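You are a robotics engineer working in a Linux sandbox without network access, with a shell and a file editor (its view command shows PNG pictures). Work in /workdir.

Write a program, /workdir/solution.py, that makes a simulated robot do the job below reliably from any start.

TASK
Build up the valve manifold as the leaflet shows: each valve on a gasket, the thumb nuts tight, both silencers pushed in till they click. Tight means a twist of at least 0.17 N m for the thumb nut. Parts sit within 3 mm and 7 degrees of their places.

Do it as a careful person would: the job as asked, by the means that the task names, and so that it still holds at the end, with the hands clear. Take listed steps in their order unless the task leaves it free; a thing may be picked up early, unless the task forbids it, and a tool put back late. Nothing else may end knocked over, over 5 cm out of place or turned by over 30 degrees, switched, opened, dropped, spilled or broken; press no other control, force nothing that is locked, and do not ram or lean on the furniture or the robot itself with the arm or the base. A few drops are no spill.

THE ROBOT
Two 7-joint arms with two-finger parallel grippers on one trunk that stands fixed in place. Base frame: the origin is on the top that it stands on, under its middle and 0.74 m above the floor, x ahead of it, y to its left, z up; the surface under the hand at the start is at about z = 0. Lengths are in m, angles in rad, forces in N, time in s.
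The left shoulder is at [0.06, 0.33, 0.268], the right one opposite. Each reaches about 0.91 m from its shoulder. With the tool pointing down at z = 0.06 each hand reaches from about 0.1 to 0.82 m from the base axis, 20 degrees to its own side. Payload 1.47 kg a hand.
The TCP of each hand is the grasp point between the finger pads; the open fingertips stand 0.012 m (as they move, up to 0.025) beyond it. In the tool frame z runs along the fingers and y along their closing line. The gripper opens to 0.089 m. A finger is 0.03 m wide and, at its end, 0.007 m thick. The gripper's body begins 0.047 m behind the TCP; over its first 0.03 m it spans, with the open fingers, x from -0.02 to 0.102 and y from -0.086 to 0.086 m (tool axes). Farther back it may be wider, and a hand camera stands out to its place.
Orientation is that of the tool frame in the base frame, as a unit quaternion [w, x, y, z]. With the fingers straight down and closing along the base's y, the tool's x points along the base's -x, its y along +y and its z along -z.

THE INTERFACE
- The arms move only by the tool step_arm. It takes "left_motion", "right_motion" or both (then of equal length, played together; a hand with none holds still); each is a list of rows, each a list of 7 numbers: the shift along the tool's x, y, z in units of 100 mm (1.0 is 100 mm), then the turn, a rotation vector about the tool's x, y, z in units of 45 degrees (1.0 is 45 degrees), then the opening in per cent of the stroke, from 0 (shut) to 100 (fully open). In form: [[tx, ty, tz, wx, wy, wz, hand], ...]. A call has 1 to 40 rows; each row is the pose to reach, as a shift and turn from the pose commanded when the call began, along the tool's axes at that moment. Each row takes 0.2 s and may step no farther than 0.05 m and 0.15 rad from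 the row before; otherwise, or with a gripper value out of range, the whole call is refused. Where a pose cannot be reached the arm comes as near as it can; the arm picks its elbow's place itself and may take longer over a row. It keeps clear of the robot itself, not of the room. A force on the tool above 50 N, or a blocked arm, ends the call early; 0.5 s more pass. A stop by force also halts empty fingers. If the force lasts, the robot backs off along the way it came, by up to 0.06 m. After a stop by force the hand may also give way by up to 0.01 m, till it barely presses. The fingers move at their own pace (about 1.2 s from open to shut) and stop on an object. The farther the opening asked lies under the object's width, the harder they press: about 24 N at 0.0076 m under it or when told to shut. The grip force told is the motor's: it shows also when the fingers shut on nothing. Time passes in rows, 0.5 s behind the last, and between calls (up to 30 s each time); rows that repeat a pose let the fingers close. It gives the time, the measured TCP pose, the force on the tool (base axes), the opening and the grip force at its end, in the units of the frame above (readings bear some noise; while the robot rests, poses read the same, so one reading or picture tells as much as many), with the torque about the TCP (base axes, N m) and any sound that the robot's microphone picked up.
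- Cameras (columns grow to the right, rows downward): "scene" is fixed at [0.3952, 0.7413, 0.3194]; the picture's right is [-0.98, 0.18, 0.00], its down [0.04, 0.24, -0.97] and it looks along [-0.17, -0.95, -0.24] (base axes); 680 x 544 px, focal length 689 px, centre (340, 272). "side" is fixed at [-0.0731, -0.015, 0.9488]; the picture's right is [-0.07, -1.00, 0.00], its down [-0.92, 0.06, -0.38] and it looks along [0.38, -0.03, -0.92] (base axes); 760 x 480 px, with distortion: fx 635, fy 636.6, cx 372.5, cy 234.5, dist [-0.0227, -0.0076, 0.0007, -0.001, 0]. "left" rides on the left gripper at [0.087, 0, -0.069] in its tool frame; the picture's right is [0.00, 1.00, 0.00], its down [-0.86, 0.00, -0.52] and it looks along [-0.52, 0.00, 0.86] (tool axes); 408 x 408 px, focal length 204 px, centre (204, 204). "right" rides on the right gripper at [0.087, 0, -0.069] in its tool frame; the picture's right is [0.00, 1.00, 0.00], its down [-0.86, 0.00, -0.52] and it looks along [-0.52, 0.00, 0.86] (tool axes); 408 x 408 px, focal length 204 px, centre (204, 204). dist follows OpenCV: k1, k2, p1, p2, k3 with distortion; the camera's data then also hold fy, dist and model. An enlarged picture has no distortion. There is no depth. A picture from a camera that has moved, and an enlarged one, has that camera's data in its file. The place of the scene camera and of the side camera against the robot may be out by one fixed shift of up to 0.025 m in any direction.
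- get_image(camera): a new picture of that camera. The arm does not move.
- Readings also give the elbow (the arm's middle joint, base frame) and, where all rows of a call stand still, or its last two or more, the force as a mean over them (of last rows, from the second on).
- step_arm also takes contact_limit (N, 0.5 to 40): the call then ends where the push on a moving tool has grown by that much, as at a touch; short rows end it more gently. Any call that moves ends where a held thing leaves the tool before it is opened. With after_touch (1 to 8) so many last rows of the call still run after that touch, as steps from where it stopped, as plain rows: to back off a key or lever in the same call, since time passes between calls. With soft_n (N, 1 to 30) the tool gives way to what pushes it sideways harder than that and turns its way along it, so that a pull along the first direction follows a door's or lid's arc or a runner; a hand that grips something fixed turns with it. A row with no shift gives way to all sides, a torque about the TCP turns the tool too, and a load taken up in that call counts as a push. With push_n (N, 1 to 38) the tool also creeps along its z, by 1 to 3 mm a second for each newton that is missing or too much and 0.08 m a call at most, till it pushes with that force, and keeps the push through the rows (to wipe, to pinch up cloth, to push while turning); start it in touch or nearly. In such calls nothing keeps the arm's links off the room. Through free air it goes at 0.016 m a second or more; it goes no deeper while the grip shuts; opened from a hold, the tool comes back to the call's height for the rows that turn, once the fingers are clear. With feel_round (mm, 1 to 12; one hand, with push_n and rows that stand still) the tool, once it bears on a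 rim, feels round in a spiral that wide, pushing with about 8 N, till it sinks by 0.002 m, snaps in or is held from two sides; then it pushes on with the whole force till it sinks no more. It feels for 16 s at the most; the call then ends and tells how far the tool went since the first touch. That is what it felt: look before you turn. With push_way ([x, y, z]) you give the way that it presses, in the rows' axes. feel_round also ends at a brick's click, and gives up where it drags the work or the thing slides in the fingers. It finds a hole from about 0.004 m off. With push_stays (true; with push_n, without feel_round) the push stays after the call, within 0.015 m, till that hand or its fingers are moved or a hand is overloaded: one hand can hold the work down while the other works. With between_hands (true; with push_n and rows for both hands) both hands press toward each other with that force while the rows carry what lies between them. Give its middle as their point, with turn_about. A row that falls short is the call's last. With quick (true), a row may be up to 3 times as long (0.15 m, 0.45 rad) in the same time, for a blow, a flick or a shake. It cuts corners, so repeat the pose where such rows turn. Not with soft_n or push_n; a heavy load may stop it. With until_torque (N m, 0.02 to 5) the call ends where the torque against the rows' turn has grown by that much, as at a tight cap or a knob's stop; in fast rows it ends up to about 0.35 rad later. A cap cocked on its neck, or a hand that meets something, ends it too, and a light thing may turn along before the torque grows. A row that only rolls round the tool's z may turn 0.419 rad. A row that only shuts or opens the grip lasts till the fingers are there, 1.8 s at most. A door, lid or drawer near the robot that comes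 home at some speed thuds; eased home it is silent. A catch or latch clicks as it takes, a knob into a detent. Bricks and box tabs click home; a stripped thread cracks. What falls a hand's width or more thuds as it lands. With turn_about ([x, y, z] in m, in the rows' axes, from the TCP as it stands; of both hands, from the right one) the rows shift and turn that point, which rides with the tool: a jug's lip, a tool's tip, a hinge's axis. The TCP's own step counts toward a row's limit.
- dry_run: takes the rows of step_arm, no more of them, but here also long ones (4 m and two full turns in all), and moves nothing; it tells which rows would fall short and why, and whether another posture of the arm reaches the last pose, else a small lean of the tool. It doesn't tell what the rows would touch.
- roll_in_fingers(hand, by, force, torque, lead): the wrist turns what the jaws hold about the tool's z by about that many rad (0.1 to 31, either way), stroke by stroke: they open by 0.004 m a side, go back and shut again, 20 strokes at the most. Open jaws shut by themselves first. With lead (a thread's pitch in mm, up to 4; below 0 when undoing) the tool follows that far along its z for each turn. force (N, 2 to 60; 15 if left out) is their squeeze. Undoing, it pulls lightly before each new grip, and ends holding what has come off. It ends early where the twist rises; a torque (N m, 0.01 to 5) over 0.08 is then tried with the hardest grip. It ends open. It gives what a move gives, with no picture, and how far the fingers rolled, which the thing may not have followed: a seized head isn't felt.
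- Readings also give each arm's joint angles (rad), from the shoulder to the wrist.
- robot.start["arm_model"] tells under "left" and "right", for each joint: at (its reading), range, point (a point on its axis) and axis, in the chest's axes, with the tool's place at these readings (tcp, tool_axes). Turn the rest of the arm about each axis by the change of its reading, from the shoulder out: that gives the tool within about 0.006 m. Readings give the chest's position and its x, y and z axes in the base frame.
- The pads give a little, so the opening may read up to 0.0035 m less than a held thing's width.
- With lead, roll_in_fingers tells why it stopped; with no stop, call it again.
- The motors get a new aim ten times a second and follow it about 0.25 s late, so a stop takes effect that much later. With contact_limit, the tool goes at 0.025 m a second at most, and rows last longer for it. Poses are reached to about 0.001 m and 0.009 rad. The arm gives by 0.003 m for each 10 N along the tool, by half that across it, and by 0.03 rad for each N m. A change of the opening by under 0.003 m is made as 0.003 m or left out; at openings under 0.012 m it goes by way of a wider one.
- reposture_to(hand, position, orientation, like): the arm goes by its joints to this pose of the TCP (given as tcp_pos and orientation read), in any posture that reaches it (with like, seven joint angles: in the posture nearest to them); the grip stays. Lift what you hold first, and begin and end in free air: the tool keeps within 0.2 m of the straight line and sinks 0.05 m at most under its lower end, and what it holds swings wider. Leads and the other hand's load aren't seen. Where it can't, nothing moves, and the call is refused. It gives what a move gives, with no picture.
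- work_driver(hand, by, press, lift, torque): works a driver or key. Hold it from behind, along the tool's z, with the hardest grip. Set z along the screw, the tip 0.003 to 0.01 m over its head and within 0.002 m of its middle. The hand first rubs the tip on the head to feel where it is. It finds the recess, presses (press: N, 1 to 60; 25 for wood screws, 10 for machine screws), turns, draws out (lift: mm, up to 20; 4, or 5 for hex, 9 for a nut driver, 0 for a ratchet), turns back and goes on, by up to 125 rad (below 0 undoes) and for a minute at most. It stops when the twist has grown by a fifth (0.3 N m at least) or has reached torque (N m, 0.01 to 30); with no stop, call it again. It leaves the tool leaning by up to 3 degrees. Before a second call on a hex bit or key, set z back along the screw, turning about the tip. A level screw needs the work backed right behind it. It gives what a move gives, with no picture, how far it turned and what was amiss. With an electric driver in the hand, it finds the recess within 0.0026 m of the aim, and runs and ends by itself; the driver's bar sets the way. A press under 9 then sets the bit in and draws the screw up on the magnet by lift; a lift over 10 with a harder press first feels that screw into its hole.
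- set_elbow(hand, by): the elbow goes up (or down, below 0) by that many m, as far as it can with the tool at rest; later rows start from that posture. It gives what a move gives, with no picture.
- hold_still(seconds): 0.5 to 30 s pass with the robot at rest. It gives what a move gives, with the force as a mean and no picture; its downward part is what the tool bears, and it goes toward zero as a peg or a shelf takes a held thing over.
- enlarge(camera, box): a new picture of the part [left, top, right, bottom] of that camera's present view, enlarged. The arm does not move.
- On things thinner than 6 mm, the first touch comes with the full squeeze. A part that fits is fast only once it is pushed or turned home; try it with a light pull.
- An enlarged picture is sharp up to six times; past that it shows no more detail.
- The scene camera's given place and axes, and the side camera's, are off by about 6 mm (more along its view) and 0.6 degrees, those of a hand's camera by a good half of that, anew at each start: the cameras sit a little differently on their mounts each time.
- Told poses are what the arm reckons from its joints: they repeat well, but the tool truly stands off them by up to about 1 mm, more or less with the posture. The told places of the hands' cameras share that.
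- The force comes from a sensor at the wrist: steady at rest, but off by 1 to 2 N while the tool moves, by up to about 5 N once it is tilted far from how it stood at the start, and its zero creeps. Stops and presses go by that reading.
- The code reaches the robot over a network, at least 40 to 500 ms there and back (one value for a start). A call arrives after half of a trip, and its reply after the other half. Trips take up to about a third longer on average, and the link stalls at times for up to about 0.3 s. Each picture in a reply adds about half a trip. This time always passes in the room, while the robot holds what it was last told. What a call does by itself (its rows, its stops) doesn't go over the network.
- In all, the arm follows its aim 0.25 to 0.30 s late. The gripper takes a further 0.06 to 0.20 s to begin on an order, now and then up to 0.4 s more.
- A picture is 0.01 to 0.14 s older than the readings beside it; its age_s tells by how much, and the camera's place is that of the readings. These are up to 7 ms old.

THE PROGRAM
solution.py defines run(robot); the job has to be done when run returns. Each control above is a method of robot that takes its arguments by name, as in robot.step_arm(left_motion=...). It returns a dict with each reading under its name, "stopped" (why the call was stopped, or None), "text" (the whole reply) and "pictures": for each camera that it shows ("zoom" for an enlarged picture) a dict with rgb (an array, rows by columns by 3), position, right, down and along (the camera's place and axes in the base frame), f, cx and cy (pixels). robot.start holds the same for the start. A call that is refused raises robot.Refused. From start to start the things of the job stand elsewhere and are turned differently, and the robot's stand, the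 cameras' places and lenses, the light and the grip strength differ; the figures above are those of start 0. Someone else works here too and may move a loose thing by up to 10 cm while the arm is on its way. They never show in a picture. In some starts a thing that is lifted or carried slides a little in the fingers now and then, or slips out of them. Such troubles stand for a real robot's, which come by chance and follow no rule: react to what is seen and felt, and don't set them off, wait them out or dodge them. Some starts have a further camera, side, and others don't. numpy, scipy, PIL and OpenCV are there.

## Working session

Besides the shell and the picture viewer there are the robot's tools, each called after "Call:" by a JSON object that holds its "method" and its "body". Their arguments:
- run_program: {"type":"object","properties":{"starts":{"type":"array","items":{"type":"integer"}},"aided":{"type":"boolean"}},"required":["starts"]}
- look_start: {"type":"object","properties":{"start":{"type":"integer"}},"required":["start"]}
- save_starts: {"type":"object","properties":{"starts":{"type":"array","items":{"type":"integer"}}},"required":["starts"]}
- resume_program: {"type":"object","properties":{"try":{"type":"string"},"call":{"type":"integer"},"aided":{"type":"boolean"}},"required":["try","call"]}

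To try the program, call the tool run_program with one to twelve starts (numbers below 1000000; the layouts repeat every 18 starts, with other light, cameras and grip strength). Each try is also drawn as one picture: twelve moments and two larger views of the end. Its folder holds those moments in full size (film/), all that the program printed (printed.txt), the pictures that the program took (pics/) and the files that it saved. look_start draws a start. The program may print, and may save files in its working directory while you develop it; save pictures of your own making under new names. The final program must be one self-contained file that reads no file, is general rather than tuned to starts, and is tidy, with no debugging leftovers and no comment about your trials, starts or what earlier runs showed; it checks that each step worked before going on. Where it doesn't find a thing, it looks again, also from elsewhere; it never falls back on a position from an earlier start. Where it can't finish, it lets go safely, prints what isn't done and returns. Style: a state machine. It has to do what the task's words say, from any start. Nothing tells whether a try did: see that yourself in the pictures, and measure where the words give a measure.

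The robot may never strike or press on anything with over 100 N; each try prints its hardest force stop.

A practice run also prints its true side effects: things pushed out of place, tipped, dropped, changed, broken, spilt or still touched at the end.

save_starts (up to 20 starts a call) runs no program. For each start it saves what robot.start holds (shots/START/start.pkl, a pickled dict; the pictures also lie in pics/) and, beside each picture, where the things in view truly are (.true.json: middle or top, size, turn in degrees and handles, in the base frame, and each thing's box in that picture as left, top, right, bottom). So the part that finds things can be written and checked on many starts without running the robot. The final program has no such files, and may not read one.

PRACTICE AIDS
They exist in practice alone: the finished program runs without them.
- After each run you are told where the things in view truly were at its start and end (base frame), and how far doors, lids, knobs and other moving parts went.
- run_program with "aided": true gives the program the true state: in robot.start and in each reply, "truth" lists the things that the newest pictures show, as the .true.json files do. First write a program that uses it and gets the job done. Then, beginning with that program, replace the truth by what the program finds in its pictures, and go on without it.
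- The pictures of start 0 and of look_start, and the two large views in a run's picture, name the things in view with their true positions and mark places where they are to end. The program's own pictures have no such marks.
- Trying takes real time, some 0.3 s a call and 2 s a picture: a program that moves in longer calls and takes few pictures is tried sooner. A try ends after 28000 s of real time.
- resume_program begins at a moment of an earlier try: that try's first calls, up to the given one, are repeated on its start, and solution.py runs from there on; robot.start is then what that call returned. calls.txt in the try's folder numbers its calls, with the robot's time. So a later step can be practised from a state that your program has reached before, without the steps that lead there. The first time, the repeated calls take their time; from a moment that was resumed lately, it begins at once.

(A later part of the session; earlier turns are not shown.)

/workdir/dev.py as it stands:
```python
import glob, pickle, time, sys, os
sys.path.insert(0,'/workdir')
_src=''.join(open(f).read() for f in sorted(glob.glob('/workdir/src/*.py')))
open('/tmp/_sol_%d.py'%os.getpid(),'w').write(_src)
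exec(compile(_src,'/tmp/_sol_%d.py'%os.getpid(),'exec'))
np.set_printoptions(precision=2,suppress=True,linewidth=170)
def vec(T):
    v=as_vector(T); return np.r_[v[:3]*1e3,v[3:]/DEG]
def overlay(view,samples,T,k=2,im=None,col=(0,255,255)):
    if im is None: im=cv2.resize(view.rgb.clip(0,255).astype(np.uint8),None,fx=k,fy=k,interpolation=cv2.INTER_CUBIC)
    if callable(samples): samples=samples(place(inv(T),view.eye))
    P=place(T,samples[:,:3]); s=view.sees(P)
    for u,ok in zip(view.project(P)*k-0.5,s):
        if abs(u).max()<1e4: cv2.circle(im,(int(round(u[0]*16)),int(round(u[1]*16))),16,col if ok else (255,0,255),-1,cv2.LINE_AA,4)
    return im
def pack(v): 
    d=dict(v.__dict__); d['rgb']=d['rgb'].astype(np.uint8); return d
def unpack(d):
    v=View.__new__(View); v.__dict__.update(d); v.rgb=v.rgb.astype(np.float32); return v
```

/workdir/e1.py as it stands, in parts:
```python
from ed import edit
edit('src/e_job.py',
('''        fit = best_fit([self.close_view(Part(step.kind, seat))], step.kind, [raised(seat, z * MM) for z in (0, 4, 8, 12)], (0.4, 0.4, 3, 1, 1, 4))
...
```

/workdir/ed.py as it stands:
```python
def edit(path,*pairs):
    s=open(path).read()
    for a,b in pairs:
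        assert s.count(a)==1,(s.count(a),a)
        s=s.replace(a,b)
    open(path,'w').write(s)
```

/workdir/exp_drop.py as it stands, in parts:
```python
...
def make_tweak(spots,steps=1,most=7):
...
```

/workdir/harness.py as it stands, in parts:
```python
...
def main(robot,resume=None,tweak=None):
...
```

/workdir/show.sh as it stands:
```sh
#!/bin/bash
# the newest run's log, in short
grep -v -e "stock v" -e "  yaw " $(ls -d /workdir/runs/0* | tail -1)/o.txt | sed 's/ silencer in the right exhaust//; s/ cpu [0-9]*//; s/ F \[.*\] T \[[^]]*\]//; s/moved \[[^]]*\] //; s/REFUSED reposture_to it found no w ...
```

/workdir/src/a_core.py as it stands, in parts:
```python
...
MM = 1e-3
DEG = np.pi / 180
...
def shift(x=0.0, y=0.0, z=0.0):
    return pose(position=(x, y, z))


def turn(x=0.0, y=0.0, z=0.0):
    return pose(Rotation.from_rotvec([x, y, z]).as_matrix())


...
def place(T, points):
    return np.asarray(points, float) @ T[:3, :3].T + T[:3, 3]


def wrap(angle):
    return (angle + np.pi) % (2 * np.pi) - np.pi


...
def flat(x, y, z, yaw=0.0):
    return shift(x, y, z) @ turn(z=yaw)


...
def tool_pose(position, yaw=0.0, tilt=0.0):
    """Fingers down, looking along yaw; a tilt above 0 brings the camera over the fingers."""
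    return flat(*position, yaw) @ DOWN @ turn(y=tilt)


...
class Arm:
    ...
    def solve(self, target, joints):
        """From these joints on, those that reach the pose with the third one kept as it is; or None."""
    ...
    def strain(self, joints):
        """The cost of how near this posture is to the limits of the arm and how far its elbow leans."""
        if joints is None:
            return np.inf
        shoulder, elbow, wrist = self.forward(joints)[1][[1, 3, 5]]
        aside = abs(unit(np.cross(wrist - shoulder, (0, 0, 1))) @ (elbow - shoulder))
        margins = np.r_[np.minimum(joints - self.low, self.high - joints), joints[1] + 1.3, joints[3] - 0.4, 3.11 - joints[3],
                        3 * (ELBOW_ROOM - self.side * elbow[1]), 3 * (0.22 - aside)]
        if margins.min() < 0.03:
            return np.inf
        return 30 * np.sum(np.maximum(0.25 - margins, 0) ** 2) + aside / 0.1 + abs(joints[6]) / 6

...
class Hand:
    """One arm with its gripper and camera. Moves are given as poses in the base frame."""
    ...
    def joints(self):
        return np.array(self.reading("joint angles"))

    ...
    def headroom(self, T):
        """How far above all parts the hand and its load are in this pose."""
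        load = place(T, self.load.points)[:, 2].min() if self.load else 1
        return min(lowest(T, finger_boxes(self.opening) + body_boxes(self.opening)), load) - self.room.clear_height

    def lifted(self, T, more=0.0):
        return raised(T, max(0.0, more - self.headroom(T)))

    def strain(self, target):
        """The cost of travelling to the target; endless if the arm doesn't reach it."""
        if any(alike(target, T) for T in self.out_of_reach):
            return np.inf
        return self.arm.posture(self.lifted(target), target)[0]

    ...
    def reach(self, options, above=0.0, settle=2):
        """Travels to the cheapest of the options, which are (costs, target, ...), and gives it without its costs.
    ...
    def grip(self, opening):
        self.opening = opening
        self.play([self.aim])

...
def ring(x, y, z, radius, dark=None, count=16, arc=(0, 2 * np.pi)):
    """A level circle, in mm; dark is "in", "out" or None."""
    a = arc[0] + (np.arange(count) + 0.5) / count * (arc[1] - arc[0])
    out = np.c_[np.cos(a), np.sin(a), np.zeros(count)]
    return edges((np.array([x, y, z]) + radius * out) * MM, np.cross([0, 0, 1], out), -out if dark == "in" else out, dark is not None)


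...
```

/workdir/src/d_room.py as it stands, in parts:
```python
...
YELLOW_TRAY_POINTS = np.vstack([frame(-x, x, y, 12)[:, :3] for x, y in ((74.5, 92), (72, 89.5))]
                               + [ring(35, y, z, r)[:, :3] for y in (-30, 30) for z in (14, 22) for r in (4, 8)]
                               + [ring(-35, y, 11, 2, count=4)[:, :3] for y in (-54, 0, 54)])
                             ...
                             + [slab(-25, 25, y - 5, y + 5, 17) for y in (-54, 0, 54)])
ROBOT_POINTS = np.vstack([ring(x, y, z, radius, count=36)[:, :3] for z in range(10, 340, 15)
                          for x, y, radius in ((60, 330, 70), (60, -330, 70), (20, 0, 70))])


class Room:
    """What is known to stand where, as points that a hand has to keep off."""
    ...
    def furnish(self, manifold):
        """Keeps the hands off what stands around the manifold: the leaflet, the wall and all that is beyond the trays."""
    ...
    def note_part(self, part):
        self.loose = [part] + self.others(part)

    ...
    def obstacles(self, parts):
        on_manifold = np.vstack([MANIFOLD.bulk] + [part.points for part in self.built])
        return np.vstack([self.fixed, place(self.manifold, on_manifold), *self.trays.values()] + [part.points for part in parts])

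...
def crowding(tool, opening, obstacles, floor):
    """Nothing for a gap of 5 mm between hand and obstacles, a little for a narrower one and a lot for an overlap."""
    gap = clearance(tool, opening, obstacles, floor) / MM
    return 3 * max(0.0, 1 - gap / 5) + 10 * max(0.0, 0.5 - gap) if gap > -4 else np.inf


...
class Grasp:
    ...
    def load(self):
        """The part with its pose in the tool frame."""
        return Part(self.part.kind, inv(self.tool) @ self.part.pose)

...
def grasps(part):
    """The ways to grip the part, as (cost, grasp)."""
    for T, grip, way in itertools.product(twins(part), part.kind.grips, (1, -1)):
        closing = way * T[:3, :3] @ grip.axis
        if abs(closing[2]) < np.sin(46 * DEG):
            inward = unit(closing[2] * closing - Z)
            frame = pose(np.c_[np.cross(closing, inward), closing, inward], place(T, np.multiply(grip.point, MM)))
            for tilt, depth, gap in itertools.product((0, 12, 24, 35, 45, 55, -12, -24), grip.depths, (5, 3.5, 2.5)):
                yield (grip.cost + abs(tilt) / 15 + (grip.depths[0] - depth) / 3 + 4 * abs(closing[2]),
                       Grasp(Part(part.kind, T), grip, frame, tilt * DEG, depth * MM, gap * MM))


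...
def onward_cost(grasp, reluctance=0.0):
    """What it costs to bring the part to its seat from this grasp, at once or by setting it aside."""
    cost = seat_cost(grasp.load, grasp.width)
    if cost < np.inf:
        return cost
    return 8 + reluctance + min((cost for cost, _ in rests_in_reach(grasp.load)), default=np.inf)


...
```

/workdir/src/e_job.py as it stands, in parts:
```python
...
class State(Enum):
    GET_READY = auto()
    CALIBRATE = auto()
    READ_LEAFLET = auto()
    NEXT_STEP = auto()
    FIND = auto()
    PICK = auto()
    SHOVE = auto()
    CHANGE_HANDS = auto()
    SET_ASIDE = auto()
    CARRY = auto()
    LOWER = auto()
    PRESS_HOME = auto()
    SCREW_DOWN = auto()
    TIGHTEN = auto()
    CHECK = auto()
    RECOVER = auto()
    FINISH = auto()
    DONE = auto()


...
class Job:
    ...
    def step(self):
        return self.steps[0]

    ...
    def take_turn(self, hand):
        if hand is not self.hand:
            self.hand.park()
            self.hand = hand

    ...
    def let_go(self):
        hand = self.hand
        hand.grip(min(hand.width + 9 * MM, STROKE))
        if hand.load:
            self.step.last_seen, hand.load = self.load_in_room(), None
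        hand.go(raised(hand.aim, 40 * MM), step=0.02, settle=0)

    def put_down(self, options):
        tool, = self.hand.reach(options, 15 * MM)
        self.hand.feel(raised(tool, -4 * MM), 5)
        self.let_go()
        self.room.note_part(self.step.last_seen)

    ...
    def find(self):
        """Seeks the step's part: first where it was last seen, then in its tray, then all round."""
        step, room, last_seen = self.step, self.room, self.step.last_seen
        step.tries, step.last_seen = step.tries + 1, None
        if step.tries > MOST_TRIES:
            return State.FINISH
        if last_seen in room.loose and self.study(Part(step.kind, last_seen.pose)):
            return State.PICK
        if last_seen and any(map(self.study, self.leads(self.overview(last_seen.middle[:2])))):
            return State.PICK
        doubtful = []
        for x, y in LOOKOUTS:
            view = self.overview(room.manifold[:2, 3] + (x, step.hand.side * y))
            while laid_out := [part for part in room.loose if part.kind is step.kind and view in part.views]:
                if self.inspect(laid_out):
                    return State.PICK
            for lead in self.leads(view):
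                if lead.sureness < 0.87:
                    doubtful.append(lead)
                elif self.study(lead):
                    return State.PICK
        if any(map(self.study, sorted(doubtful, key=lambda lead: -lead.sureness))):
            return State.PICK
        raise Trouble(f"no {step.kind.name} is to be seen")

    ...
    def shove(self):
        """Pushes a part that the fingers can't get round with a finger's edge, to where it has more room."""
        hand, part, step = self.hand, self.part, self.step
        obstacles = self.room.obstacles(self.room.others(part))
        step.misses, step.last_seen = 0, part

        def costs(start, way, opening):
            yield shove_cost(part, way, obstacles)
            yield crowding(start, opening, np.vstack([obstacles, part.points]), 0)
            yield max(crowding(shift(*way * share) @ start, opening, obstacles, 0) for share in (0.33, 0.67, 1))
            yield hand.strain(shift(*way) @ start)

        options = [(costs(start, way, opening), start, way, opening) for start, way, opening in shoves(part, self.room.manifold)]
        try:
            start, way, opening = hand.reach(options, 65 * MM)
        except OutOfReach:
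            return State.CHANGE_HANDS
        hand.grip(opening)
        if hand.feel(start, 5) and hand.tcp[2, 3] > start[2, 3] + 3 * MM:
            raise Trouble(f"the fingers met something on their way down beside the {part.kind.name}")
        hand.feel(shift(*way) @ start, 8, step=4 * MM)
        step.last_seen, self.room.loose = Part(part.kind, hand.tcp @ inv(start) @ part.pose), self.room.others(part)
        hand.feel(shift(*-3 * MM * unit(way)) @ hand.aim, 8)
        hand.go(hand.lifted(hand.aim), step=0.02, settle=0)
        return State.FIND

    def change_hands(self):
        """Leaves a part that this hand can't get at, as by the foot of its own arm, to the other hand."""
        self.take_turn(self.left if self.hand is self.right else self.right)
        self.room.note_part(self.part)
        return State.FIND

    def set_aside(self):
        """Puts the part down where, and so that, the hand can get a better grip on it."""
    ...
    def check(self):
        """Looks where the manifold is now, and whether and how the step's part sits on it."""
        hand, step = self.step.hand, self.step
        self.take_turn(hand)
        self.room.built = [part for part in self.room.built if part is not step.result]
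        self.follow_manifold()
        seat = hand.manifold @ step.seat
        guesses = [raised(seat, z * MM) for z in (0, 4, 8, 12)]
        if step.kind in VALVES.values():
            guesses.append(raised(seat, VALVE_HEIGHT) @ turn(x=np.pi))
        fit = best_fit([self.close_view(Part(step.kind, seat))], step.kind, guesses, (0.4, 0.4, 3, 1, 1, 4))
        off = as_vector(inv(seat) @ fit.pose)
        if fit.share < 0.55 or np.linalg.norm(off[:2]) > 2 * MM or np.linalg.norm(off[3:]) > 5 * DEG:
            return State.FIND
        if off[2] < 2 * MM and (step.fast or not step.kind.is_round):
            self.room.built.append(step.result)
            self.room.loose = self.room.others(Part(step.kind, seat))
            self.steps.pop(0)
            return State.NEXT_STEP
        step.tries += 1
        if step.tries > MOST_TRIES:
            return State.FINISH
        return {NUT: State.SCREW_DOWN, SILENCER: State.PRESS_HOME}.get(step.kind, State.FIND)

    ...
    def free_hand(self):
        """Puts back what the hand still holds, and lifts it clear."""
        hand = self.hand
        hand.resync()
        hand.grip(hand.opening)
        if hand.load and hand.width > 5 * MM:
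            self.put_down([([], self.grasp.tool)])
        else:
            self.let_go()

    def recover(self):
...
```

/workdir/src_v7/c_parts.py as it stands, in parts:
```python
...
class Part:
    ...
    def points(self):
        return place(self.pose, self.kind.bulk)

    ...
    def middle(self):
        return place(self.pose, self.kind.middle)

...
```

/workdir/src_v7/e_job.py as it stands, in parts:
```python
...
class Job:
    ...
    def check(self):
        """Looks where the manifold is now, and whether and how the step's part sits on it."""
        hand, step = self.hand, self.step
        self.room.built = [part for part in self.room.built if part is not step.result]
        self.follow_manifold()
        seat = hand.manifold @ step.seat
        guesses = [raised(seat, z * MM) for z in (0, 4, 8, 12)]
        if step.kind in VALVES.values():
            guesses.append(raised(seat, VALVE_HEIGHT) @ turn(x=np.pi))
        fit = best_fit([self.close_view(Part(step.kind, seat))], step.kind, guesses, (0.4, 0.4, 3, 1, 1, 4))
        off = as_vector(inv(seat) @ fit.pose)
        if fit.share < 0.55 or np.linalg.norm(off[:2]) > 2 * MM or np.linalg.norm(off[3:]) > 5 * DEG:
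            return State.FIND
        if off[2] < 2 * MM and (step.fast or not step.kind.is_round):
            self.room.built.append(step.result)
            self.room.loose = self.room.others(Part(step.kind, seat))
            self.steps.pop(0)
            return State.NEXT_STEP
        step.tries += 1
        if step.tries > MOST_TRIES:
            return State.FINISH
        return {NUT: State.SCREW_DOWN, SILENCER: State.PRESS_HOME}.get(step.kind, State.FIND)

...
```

```bash
cd /workdir && cat > t_str.py <<'E'
from t_map import *
h=hands[1]; a=h.arm; h.opening=0.025
print(a.low,a.high)
for p in[(0.107,-0.218),(0.16,-0.3)]:
  for yaw,tilt in[(0,55),(15,55),(30,55),(60,55),(90,55),(60,30),(-150,-24)]:
    T=tool_pose((*p,0.008),yaw*DEG,tilt*DEG)@shift(z=-0.022); L=h.lifted(T)
    x,y,_=L[:3,3]-place(a.chest,a.points[0])
    q=a.solve(L,np.array([-a.side*np.arctan2(y,x),-0.2,0,2.3,0,1.2,0]))
    w=place(L,(0,0,-0.3))-place(a.chest,a.points[0])
    q2=a.solve(L,np.array([-a.side*np.arctan2(w[1],w[0]),-0.2,0,2.3,0,1.2,0]))
    for k in(q,q2):
        if k is not None: k[6]=wrap(k[6])
    print(p,yaw,tilt,round(h.strain(T),1),'|',q,'|',q2,q2 is not None and (round(a.strain(q2),1),a.solve(T,q2)))
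E
python3 t_str.py
```

```text
[-3.05 -2.02 -3.05 -0.05 -3.05 -1.66 -3.05] [3.05 2.06 3.05 3.16 3.05 3.11 3.05]
(0.107, -0.218) 0 55 2.4 | [ 0.4  -0.23  0.    2.76  0.33  1.53 -2.92] | [ 0.4  -0.23  0.    2.76  0.33  1.53 -2.92] (np.float64(0.9), array([ 0.44,  0.19,  0.  ,  2.76,  0.4 ,  1.13, -3.05]))
(0.107, -0.218) 15 55 inf | [ 0.58 -0.16  0.    2.69  0.26  1.55 -2.96] | [ 0.58 -0.16  0.    2.69  0.26  1.55 -2.96] (np.float64(1.2), array([ 0.61,  0.23,  0.  ,  2.7 ,  0.31,  1.17, -3.06]))
(0.107, -0.218) 30 55 inf | [ 0.75 -0.11  0.    2.64  0.19  1.56 -3.01] | [ 0.75 -0.11  0.    2.64  0.19  1.56 -3.01] (np.float64(1.8), array([ 0.77,  0.26,  0.  ,  2.65,  0.22,  1.19, -3.08]))
(0.107, -0.218) 60 55 inf | [ 1.09 -0.06  0.    2.58  0.04  1.58 -3.12] | [ 1.09 -0.06  0.    2.58  0.04  1.58 -3.12] (inf, array([ 1.1 ,  0.28,  0.  ,  2.59,  0.04,  1.23, -3.13]))
(0.107, -0.218) 90 55 inf | [ 1.43 -0.08  0.    2.6  -0.11  1.57  3.06] | [ 1.43 -0.08  0.    2.6  -0.11  1.57  3.06] (inf, array([ 1.42,  0.27,  0.  ,  2.61, -0.13,  1.21,  3.1 ]))
(0.107, -0.218) 60 30 inf | [ 1.11 -0.61  0.    2.87  0.03  1.4  -3.09] | [ 1.11 -0.61  0.    2.87  0.03  1.4  -3.09] (inf, array([ 1.12, -0.22,  0.  ,  2.97,  0.04,  0.92, -3.11]))
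(0.107, -0.218) -150 -24 inf | [ 0.87 -0.83  0.    2.98  0.14  1.4   0.3 ] | [ 0.87 -0.83  0.    2.98  0.14  1.4   0.3 ] (inf, array([ 0.91, -0.42,  0.  ,  3.1 ,  0.21,  0.86,  0.22]))
(0.16, -0.3) 0 55 inf | [ 0.09 -0.12  0.    2.65  0.08  1.57 -3.09] | [ 0.09 -0.12  0.    2.65  0.08  1.57 -3.09] (inf, array([ 0.1 ,  0.25,  0.  ,  2.66,  0.09,  1.19, -3.12]))
(0.16, -0.3) 15 55 inf | [ 0.27 -0.11  0.    2.64  0.01  1.58 -3.14] | [ 0.27 -0.11  0.    2.64  0.01  1.58 -3.14] (inf, array([ 0.27,  0.25,  0.  ,  2.65,  0.01,  1.2 , -3.14]))
(0.16, -0.3) 30 55 inf | [ 0.45 -0.12  0.    2.64 -0.06  1.57  3.1 ] | [ 0.45 -0.12  0.    2.64 -0.06  1.57  3.1 ] (inf, array([ 0.44,  0.25,  0.  ,  2.66, -0.07,  1.2 ,  3.12]))
(0.16, -0.3) 60 55 inf | [ 0.81 -0.18  0.    2.71 -0.19  1.56  3.01] | [ 0.81 -0.18  0.    2.71 -0.19  1.56  3.01] (np.float64(1.7), array([ 0.79,  0.22,  0.  ,  2.72, -0.23,  1.16,  3.08]))
(0.16, -0.3) 90 55 inf | [ 1.19 -0.3   0.    2.83 -0.31  1.54  2.92] | [ 1.19 -0.3   0.    2.83 -0.31  1.54  2.92] (np.float64(0.9), array([ 1.14,  0.15,  0.  ,  2.83, -0.39,  1.11,  3.07]))
(0.16, -0.3) 60 30 inf | [ 0.71 -0.78  0.    2.97 -0.17  1.46  2.87] | [ 0.71 -0.78  0.    2.97 -0.17  1.46  2.87] (inf, array([ 0.67, -0.35,  0.  ,  3.08, -0.23,  0.92,  2.96]))
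(0.16, -0.3) -150 -24 inf | [ 0.41 -0.87  0.    2.99 -0.05  1.44 -0.1 ] | [ 0.41 -0.87  0.    2.99 -0.05  1.44 -0.1 ] (np.float64(1.1), array([ 0.4 , -0.46,  0.  ,  3.13, -0.07,  0.89, -0.07]))
```

```bash
cd /workdir && cat > t_str.py <<'E'
from t_map import *
h=hands[1]; a=h.arm; h.opening=0.025
for p,yaw,tilt in[((0.107,-0.218),30,55),((0.107,-0.218),60,55),((0.16,-0.3),15,55)]:
    T=tool_pose((*p,0.008),yaw*DEG,tilt*DEG)@shift(z=-0.022); L=h.lifted(T)
    x,y,_=L[:3,3]-place(a.chest,a.points[0])
    for sw in(0.5,-0.5,1,-1,1.5,-1.5):
        q=a.solve(L,np.array([-a.side*np.arctan2(y,x)-sw,-0.2,sw,2.3,0,1.2,0]))
        if q is None: print(sw,None); continue
        q[6]=wrap(q[6]); q2=a.solve(T,q)
        print(p,yaw,sw,q,round(a.strain(q),1),q2,round(a.strain(q2),1))
E
python3 t_str.py
```

```text
(0.107, -0.218) 30 0.5 [ 0.25 -0.13  0.5   2.64  0.22  1.57 -3.06] inf [ 0.23  0.29  0.5   2.65  0.08  1.17 -2.95] 1.5
(0.107, -0.218) 30 -0.5 [ 1.25 -0.12 -0.5   2.64  0.15  1.55 -2.96] 1.4 [ 1.31  0.3  -0.5   2.64  0.35  1.23 -3.2 ] inf
(0.107, -0.218) 30 1 [-0.24 -0.2   1.    2.63  0.28  1.6  -3.14] inf [-0.35  0.51  1.    2.65 -0.21  1.19 -2.68] 1.6
(0.107, -0.218) 30 -1 [ 1.74 -0.2  -1.    2.64  0.09  1.54 -2.87] 1.1 [ 1.86  0.52 -1.    2.61  0.58  1.37 -3.43] inf
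1.5 None
(0.107, -0.218) 30 -1.5 [ 2.2  -1.02 -1.5   2.61 -0.4   1.67 -2.2 ] inf None inf
(0.107, -0.218) 60 0.5 [ 0.59 -0.07  0.5   2.58  0.06  1.58 -3.14] inf [ 0.56  0.33  0.5   2.59 -0.1   1.23 -2.99] 1.9
(0.107, -0.218) 60 -0.5 [ 1.59 -0.07 -0.5   2.58  0.02  1.58 -3.09] inf [ 1.63  0.33 -0.5   2.59  0.19  1.24 -3.27] inf
(0.107, -0.218) 60 1 [ 0.1  -0.11  1.    2.58  0.09  1.59  3.09] inf [-0.01  0.57  1.    2.57 -0.38  1.31  3.58] inf
(0.107, -0.218) 60 -1 [ 2.09 -0.11 -1.    2.58 -0.02  1.58 -3.04] inf [ 2.19  0.57 -1.    2.57  0.45  1.35 -3.54] inf
(0.107, -0.218) 60 1.5 [-0.4  -0.68  1.5   2.55  0.4   1.72  2.63] 2.7 None inf
(0.107, -0.218) 60 -1.5 [ 2.58 -0.69 -1.5   2.56 -0.34  1.68 -2.57] 2.8 None inf
(0.16, -0.3) 15 0.5 [-0.23 -0.13  0.5   2.64  0.04  1.58  3.1 ] inf [-0.27  0.29  0.5   2.65 -0.12  1.21  3.27] inf
(0.16, -0.3) 15 -0.5 [ 0.77 -0.13 -0.5   2.64 -0.03  1.58 -3.09] inf [ 0.81  0.29 -0.5   2.65  0.14  1.21 -3.27] inf
(0.16, -0.3) 15 1 [-0.72 -0.2   1.    2.63  0.11  1.59  3.01] 2.3 [-0.84  0.51  1.    2.63 -0.39  1.28  3.53] inf
(0.16, -0.3) 15 -1 [ 1.26 -0.2  -1.    2.64 -0.09  1.58 -3.  ] 2.1 [ 1.38  0.51 -1.    2.63  0.4   1.29 -3.52] inf
(0.16, -0.3) 15 1.5 [-1.22 -1.24  1.5   2.56  0.58  1.95  2.19] inf None inf
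(0.16, -0.3) 15 -1.5 [ 1.76 -1.21 -1.5   2.57 -0.56  1.91 -2.21] inf None inf
```

```bash
cd /workdir && python3 - <<'E'
from ed import edit
edit('src/e_job.py',
('''    CHANGE_HANDS = auto()
''',''),
('''        try:
            start, way, opening = hand.reach(options, 65 * MM)
        except OutOfReach:
            return State.CHANGE_HANDS
''','''        start, way, opening = hand.reach(options, 65 * MM)
'''),
('''    def change_hands(self):
        """Leaves a part that this hand can't get at, as by the foot of its own arm, to the other hand."""
        self.take_turn(self.left if self.hand is self.right else self.right)
        self.room.note_part(self.part)
        return State.FIND

''',''),
('''        hand, step = self.step.hand, self.step
        self.take_turn(hand)
''','''        hand, step = self.hand, self.step
'''),
('(x, step.hand.side * y))','(x, self.hand.side * y))'),
)
edit('src/a_core.py',
('joints[3] - 0.4, 3.11 - joints[3],','joints[3] - 0.4,'))
edit('src/d_room.py',
('''ROBOT_POINTS = np.vstack([ring(x, y, z, radius, count=36)[:, :3] for z in range(10, 340, 15)
                          for x, y, radius in ((60, 330, 70), (60, -330, 70), (20, 0, 70))])
''','''ROBOT_POINTS = np.vstack([ring(x, y, z, 48 if y and 10 < z < 190 else 65, count=36)[:, :3] for z in range(10, 340, 15)
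                          for x, y in ((60, 330), (60, -330), (20, 0))])  # the arms' columns and the camera stand
'''),
('(0, 12, 24, 35, 45, 55, -12, -24)','(0, 12, 24, 35, 45, 55, -12, -24, -30)'))
E
cat > t_map.py <<'E'
from dev import *
import json
st=pickle.load(open(sorted(glob.glob('shots/*/start.pkl'))[0],'rb'))
readings={k:v for k,v in st.items() if k!='pictures'}
room=Room(); hands=[Hand(None,n,readings,room) for n in('left','right')]
room.furnish(flat(0.303,-0.04,MANIFOLD_TOP))
room.trays['yellow']=place(flat(0.3,-0.302,0),YELLOW_TRAY_POINTS)
obst=room.obstacles([])
def cheapest(hand,options):
    queue=[(0.0,n,itertools.chain(c,map(hand.strain,o[:1])),o) for n,(c,*o) in enumerate(options)]
    while queue and queue[0][0]<np.inf:
        t,n,c,o=heapq.heappop(queue); k=next(c,None)
        if k is None: return t,o
        heapq.heappush(queue,(t+k,n,c,o))
    return np.inf,None
def grasp_cost(hand,part):
    near=obst[np.linalg.norm(obst[:,:2]-part.middle[:2],axis=1)<0.35]
    def costs(cost,g):
        yield cost
        yield onward_cost(g)
        yield crowding(g.tool,g.opening,np.vstack([near,g.part.points]),0)
    return cheapest(hand,[(costs(c,g),g.tool,g) for c,g in grasps(part) if g.gap>0.004 and g.depth>0.005 and g.grip.point[2] in(22,34,46,25.5,11.5)])
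def lying(x,y,yaw): return Part(SILENCER,flat(x,y,0.008,yaw)@turn(y=np.pi/2)@shift(z=-0.03))
if __name__=='__main__':
    hand=hands[1]; kind=sys.argv[1]
    ys=np.arange(-0.44,-0.03,0.03)
    print(kind,'     ',' '.join(f'{y:5.2f}' for y in ys))
    for x in np.arange(0.205,0.02,-0.03):
        row=[]
        for y in ys:
            if min(np.hypot(x-0.06,y+0.33),np.hypot(x-0.02,y))<0.075: row.append('  ## '); continue
            if kind=='sil': row.append(' '+''.join('g' if grasp_cost(hand,lying(x,y,a*DEG))[0]<np.inf else '.' for a in(0,45,90,135)))
            else: row.append('   g ' if grasp_cost(hand,Part(NUT,flat(x,y,0)))[0]<np.inf else '   . ')
        print(f'{x:5.3f}    ',' '.join(row),flush=True)
E
(timeout 560 python3 t_map.py sil > /tmp/map0.txt & timeout 560 python3 t_map.py nut > /tmp/map1.txt; wait); cat /tmp/map0.txt /tmp/map1.txt
```

```text
sil       -0.44 -0.41 -0.38 -0.35 -0.32 -0.29 -0.26 -0.23 -0.20 -0.17 -0.14 -0.11 -0.08 -0.05
0.205      .g..  .ggg  gggg  gggg  gggg  gggg  gggg  gggg  gggg  gggg  gggg  gggg  gggg  gggg
0.175      .g..  .g.g  gggg  gggg  gggg  gggg  gggg  gggg  gggg  gggg  gggg  gggg  gggg  gggg
0.145      ....  .g..  gggg  ggg.  ggg.  gggg  gggg  gggg  gggg  gggg  gggg  gggg  gggg  gggg
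0.115      gg.g  .g..   ##    ##    ##    ##   gg.g  gggg  gggg  gggg  gggg  gggg  gggg  gggg
0.085      gggg  ..g.   ##    ##    ##    ##    ##   gg.g  gggg  gggg  gggg  g.gg  gggg  gg.g
0.055      gggg  ..g.   ##    ##    ##    ##    ##   gg.g  gggg  gggg  g.g.  g.g.  ....   ## 
0.025      gggg  gggg   ##    ##    ##    ##   ...g  gggg  gggg  g.g.  ggg.  gg.g  ....   ## 
nut       -0.44 -0.41 -0.38 -0.35 -0.32 -0.29 -0.26 -0.23 -0.20 -0.17 -0.14 -0.11 -0.08 -0.05
0.205        g     g     g     g     g     g     g     g     g     g     g     g     g     g 
0.175        g     g     g     g     g     g     g     g     g     g     g     g     g     g 
0.145        g     g     g     g     g     g     g     g     g     g     g     g     g     g 
0.115        g     g    ##    ##    ##    ##     g     g     g     g     g     g     g     g 
0.085        g     g    ##    ##    ##    ##    ##     g     g     g     g     g     g     g 
0.055        g     g    ##    ##    ##    ##    ##     g     g     g     g     g     g    ## 
0.025        g     g    ##    ##    ##    ##     .     g     g     g     g     g     .    ## 
```

```bash
cd /workdir && python3 - <<'E'
from ed import edit
edit('src/e_job.py',
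('''        if hand.load and hand.width > 5 * MM:
            self.put_down([([], self.grasp.tool)])
        else:
            self.let_go()
''','''        if hand.load and hand.width > 5 * MM:
            self.put_down([([], self.grasp.tool)])
        elif hand.load or hand.headroom(hand.aim) < 0:
            self.let_go()
'''))
E
cat > solution.py <<'E'
exec(open('/workdir/exp_drop.py').read())
def run(robot): main(robot,resume=('047_start149',899),tweak=make_tweak([(0.12,-0.13,-95,0.06,0.08),(0.19,-0.29,-170,0.03,0.08),(0.16,-0.08,170,0.05,0.08)],most=4))
E
```

```text
(no output)
```

Call:
{"method": "resume_program", "body": {"try": "047_start149", "call": 899}}

```text
start 149: the program ran to its end; ended at 2002 s after 240 calls; force stops 0; side effects: none; picture: runs/056_start149/film.png
truly, at the start (base frame, m): valve gasket middle [0.258, 0.322, 0.019], turned -91.0 degrees; solenoid valve middle [0.355, 0.212, 0.019], turned -91.0 degrees; valve gasket middle [0.257, 0.268, 0.019], turned -91.0 degrees; solenoid valve middle [0.357, 0.32, 0.019], turned -91.0 degrees; valve gasket middle [0.256, 0.214, 0.019], turned -91.0 degrees; solenoid valve middle [0.356, 0.266, 0.019], turned -91.0 degrees; thumb nut middle [0.255, -0.2, 0.013], turned 93.0 degrees; thumb nut middle [0.258, -0.254, 0.013], turned 93.0 degrees; thumb nut middle [0.335, -0.301, 0.013], turned -5.0 degrees; silencer middle [0.294, -0.284, 0.013], turned 120.0 degrees; silencer middle [0.316, -0.195, 0.013], turned 51.0 degrees; leaflet middle [0.545, 0.026, 0.133], turned -92.0 degrees; grey valve tray middle [0.312, 0.267, 0.009], turned -91.0 degrees; valve manifold middle [0.303, 0.01, 0.038], turned -90.0 degrees; yellow parts tray middle [0.293, -0.252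, 0.011], turned -87.0 degrees
truly, at the end (base frame, m): valve gasket middle [0.303, -0.039, 0.034], turned -90.0 degrees; solenoid valve middle [0.313, 0.06, 0.05], turned -90.0 degrees; solenoid valve middle [0.314, 0.01, 0.05], turned -90.0 degrees; valve gasket middle [0.303, 0.06, 0.034], turned -90.0 degrees; solenoid valve middle [0.314, -0.041, 0.05], turned -90.0 degrees; thumb nut middle [0.303, 0.06, 0.072], turned 93.0 degrees; thumb nut middle [0.303, 0.01, 0.072], turned 109.0 degrees; thumb nut middle [0.303, -0.04, 0.072], turned -79.0 degrees; silencer middle [0.303, 0.114, 0.044], turned -178.0 degrees; silencer middle [0.1, -0.225, 0.008], turned 80.0 degrees; blue t-shirt middle [0.302, -0.519, 0.04], its own corners (two of the hem, then the upper outer ends) [[0.346, -0.578, 0.006], [0.298, -0.542, 0.005], [0.309, -0.42, 0.005], [0.385, -0.558, 0.005]], the middle of its top edge [0.295, -0.494, 0.061], 17% lying open; orange t-shirt middle [0.302, 0.541, 0.04], its own corners (two of the hem, then the upper outer ends) [[0.346, 0.482, 0.006], [0.298, 0.518, 0.005], [0.309, 0.64, 0.005], [0.385, 0.502, 0.005]], the middle of its top edge [0.295, 0.566, 0.061], 17% lying open; shirt basket middle [0.3, -0.515, 0.025], turned -90.0 degrees; shirt basket middle [0.3, 0.545, 0.025], turned -90.0 degrees; grey valve tray middle [0.312, 0.267, 0.009], turned -91.0 degrees; yellow parts tray middle [0.293, -0.252, 0.011], turned -87.0 degrees
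SHOVE: the right arm reaches none of the poses that would do
SHOVE: the right arm reaches none of the poses that would do
SHOVE: the right arm reaches none of the poses that would do
SHOVE: the right arm reaches none of the poses that would do
Not done: silencer in the right exhaust
```

```bash
cd /workdir && ./show.sh | grep -v -e "study -> False" -e "fit check" -e "fit follow" | head -90
```

```text
CARRY #899 0s
== TEST (0.12, -0.13, -95, 0.06, 0.08) t=1
   2 x REFUSED
   LEFT AT [ 119.88 -130.11    9.41] axis [ 1.   -0.09 -0.  ] by right
CHECK #917 1581s
FIND #923 1585s
   fit study v5 share 0.67 at [318.65 -42.19  89.47] up [-0.38  0.   -0.93]
   fit study v7 share 0.66 at [259.88  45.37  25.65] up [-0.92 -0.01 -0.39]
   fit study v9 share 0.50 at [332.16  26.13  50.64] up [-0.69  0.01  0.72]
   fit study v11 share 0.55 at [260.49 -51.34  11.68] up [-1.  0.  0.]
    x REFUSED
     dry: l short: row 1 (row 1: the arm would meet the robot's body; short by 0.076 m and 0.0 rad; no clear posture reaches the last pose f
     dry: l short: row 1 (row 1: the arm would meet the robot's body; short by 0.067 m and 0.0 rad; no clear posture reaches the last pose f
   fit study v16 share 0.88 at [  75.02 -220.47    9.24] up [-1.   -0.   -0.01]
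   study -> True
PICK #1018 1781s
SHOVE #1022 1798s
PRINT SHOVE: the right arm reaches none of the poses that would do
RECOVER #1022 1798s
CHECK #1023 1804s
FIND #1029 1809s
   fit study v20 share 0.98 at [  75.   -220.5     9.06] up [-1.   -0.   -0.01]
   study -> True
PICK #1039 1822s
SHOVE #1039 1822s
PRINT SHOVE: the right arm reaches none of the poses that would do
RECOVER #1039 1822s
CHECK #1046 1839s
FIND #1052 1844s
   fit study v24 share 0.94 at [  75.04 -220.37    9.33] up [-1.   -0.   -0.01]
   study -> True
PICK #1066 1870s
   4 x REFUSED
SHOVE #1082 1910s
PRINT SHOVE: the right arm reaches none of the poses that would do
RECOVER #1082 1910s
CHECK #1087 1920s
FIND #1093 1925s
   fit study v28 share 0.91 at [  74.98 -220.5     9.28] up [-1.   -0.   -0.01]
   study -> True
PICK #1107 1951s
   4 x REFUSED
SHOVE #1123 1991s
PRINT SHOVE: the right arm reaches none of the poses that would do
FINISH #1123 1991s
PRINT Not done:
END 2001.5 342.307186126709
```

```bash
cd /workdir && cp solution.py stub_last_experiment.py && cp final_b.py solution.py && wc -l solution.py src/*.py src_v7/*.py && diff <(cat src_v7/*.py) final_b.py | head -5; diff <(cat src_v7/*.py) <(cat src/*.py)
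```

```text
  1780 solution.py
   566 src/a_core.py
    79 src/b_manifold.py
   379 src/c_parts.py
   230 src/d_room.py
   549 src/e_job.py
   561 src_v7/a_core.py
    79 src_v7/b_manifold.py
   379 src_v7/c_parts.py
   230 src_v7/d_room.py
   531 src_v7/e_job.py
  5363 total
111a112,115
> def eye_of(tool):
>     return (tool @ LENS_MOUNT)[:3, 3]
> 
> 
202c206
<         margins = np.r_[np.minimum(joints - self.low, self.high - joints), joints[1] + 1.3, joints[3] - 0.4, 3.11 - joints[3],
---
>         margins = np.r_[np.minimum(joints - self.low, self.high - joints), joints[1] + 1.3, joints[3] - 0.4,
409c413,414
<         if self.strain(target) < np.inf and (self.swing_over(target) or self.swing_over(hub) and self.swing_over(target)):
---
>         detours = [], [hub], [shift(*(hub - target)[:3, 3] / 2) @ target]  # a long swing may need more room than there is at the target
>         if self.strain(target) < np.inf and any(all(map(self.swing_over, [*stops, target])) for stops in detours):
1029,1030c1034,1035
< ROBOT_POINTS = np.vstack([ring(x, y, z, radius, count=36)[:, :3] for z in range(10, 340, 15)
<                           for x, y, radius in ((60, 330, 70), (60, -330, 70), (20, 0, 70))])
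---
> ROBOT_POINTS = np.vstack([ring(x, y, z, 48 if y and 10 < z < 190 else 65, count=36)[:, :3] for z in range(10, 340, 15)
>                           for x, y in ((60, 330), (60, -330), (20, 0))])  # the arms' columns and the camera stand
1095c1100
<         return np.mean(hidden(part.points, (tool @ LENS_MOUNT)[:3, 3], self.screens))
---
>         return np.mean(hidden(part.points, eye_of(tool), self.screens))
1186c1191
<             for tilt, depth, gap in itertools.product((0, 12, 24, 35, 45, 55, -12, -24), grip.depths, (5, 3.5, 2.5)):
---
>             for tilt, depth, gap in itertools.product((0, 12, 24, 35, 45, 55, -12, -24, -30), grip.depths, (5, 3.5, 2.5)):
1256c1261,1262
< LOOKOUTS = [(0.01, 0.26), (0, 0.08), (-0.08, 0.2), (0.03, 0.38), (0, -0.08), (-0.12, 0), (0.08, 0.2), (0, -0.24)]  # y toward the hand's side
---
> LOOKOUTS = [(0.01, 0.26), (0, 0.08), (-0.08, 0.2), (0.03, 0.38), (0, -0.08), (-0.12, 0), (0.08, 0.2), (0, -0.24),
>             (-0.2, 0.15), (-0.13, 0.36), (-0.2, -0.12), (-0.1, -0.26)]  # from the manifold, y toward the hand's side
1330c1336
<     def view_of(self, point, distance, radius, tilt=25 * DEG):
---
>     def view_of(self, point, distance, radius, tilts=(25, 55)):
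1334,1335c1340,1342
<         for yaw in (60, 20, 100):
<             if hand.travel(looking_at(np.array(point), distance, hand.side * yaw * DEG, tilt)):
---
>         for tilt, yaw in itertools.product(tilts, (60, 20, 100, -20, -60)):
>             tool = looking_at(np.array(point), distance, hand.side * yaw * DEG, tilt * DEG)
>             if clearance(tool, STROKE, self.room.fixed) > 0 and hand.travel(tool):
1415c1422
<             view = self.view_of(self.room.leaflet_foot + (0.035, aside, 0.053), 0.25, 0.17, -12 * DEG)
---
>             view = self.view_of(self.room.leaflet_foot + (0.035, aside, 0.053), 0.25, 0.17, tilts=[-12])
1448c1455
<         if last_seen and self.search(last_seen.middle[:2], as_laid_out=False):
---
>         if last_seen and any(map(self.study, self.leads(self.overview(last_seen.middle[:2])))):
1450c1457,1468
<         if any(self.search(room.manifold[:2, 3] + (x, self.hand.side * y), as_laid_out=True) for x, y in LOOKOUTS):
---
>         doubtful = []
>         for x, y in LOOKOUTS:
>             view = self.overview(room.manifold[:2, 3] + (x, self.hand.side * y))
>             while laid_out := [part for part in room.loose if part.kind is step.kind and view in part.views]:
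>                 if self.inspect(laid_out):
>                     return State.PICK
>             for lead in self.leads(view):
>                 if lead.sureness < 0.87:
>                     doubtful.append(lead)
>                 elif self.study(lead):
>                     return State.PICK
>         if any(map(self.study, sorted(doubtful, key=lambda lead: -lead.sureness))):
1454,1456c1472,1474
<     def search(self, centre, as_laid_out):
<         """Looks at the place from above and follows up the leads; first, if asked, those that lie as parts are laid out."""
<         room, wanted = self.room, self.step.kind
---
>     def overview(self, centre):
>         """Looks at the place from above and notes the trays there and the parts that lie as they are laid out. Gives the view or None."""
>         room = self.room
1457a1476,1482
>         if view:
>             room.note_parts(view, survey(view, [kind for kind in KINDS if kind.is_round == self.step.kind.is_round], room.floor))
>             room.note_trays(view)
>         return view
> 
>     def leads(self, view):
>         """What in the view may be the step's part, however it has fallen; what is sure and near the middle first."""
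1459,1464c1484,1485
<             return False
<         room.note_parts(view, survey(view, [kind for kind in KINDS if kind.is_round == wanted.is_round], room.floor))
<         room.note_trays(view)
<         while leads := [part for part in room.loose if as_laid_out and part.kind is wanted and view in part.views]:
<             if self.inspect(leads):
<                 return True
---
>             return []
>         room, wanted, centre = self.room, self.step.kind, view.on_level(np.full(2, len(view.rgb) / 2), 0.01)
1468c1489
<         return any(map(self.study, sorted(leads, key=lambda part: np.linalg.norm(part.middle[:2] - centre) - 0.4 * part.sureness)))
---
>         return sorted(leads, key=lambda part: np.linalg.norm((part.middle - centre)[:2]) - 0.4 * part.sureness)
1485,1486c1506,1508
<         hand, room, yaws = self.hand, self.room, []
<         tools, obstacles = [tool_pose(part.middle + 0.095 * Z, yaw * DEG) for yaw in range(0, 360, 15)], room.obstacles([])
---
>         hand, room, eyes, obstacles = self.hand, self.room, [], self.room.obstacles([])
>         tools = [(tilt / 8 + 50 * abs(aside), tool_pose(part.middle, yaw * DEG, tilt * DEG) @ shift(0, aside, -0.095))
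>                  for tilt in (0, 50, 70) for aside in (0, -0.06, 0.06) for yaw in range(0, 360, 15)]
1488,1489c1510,1512
<         def costs(tool):
<             yield from (4 * (np.pi - abs(wrap(tool_yaw(tool) - yaw))) for yaw in yaws)
---
>         def costs(cost, tool):
>             yield cost
>             yield from (100 * max(0.0, 0.174 - np.linalg.norm(eye_of(tool) - eye)) for eye in eyes)
1496,1497c1519,1520
<                 tool, = hand.reach([(costs(tool), tool) for tool in tools])
<                 yaws.append(tool_yaw(tool))
---
>                 tool, = hand.reach([(costs(cost, tool), tool) for cost, tool in tools])
>                 eyes.append(eye_of(tool))
1753c1776
<         else:
---
>         elif hand.load or hand.headroom(hand.aim) < 0:
```

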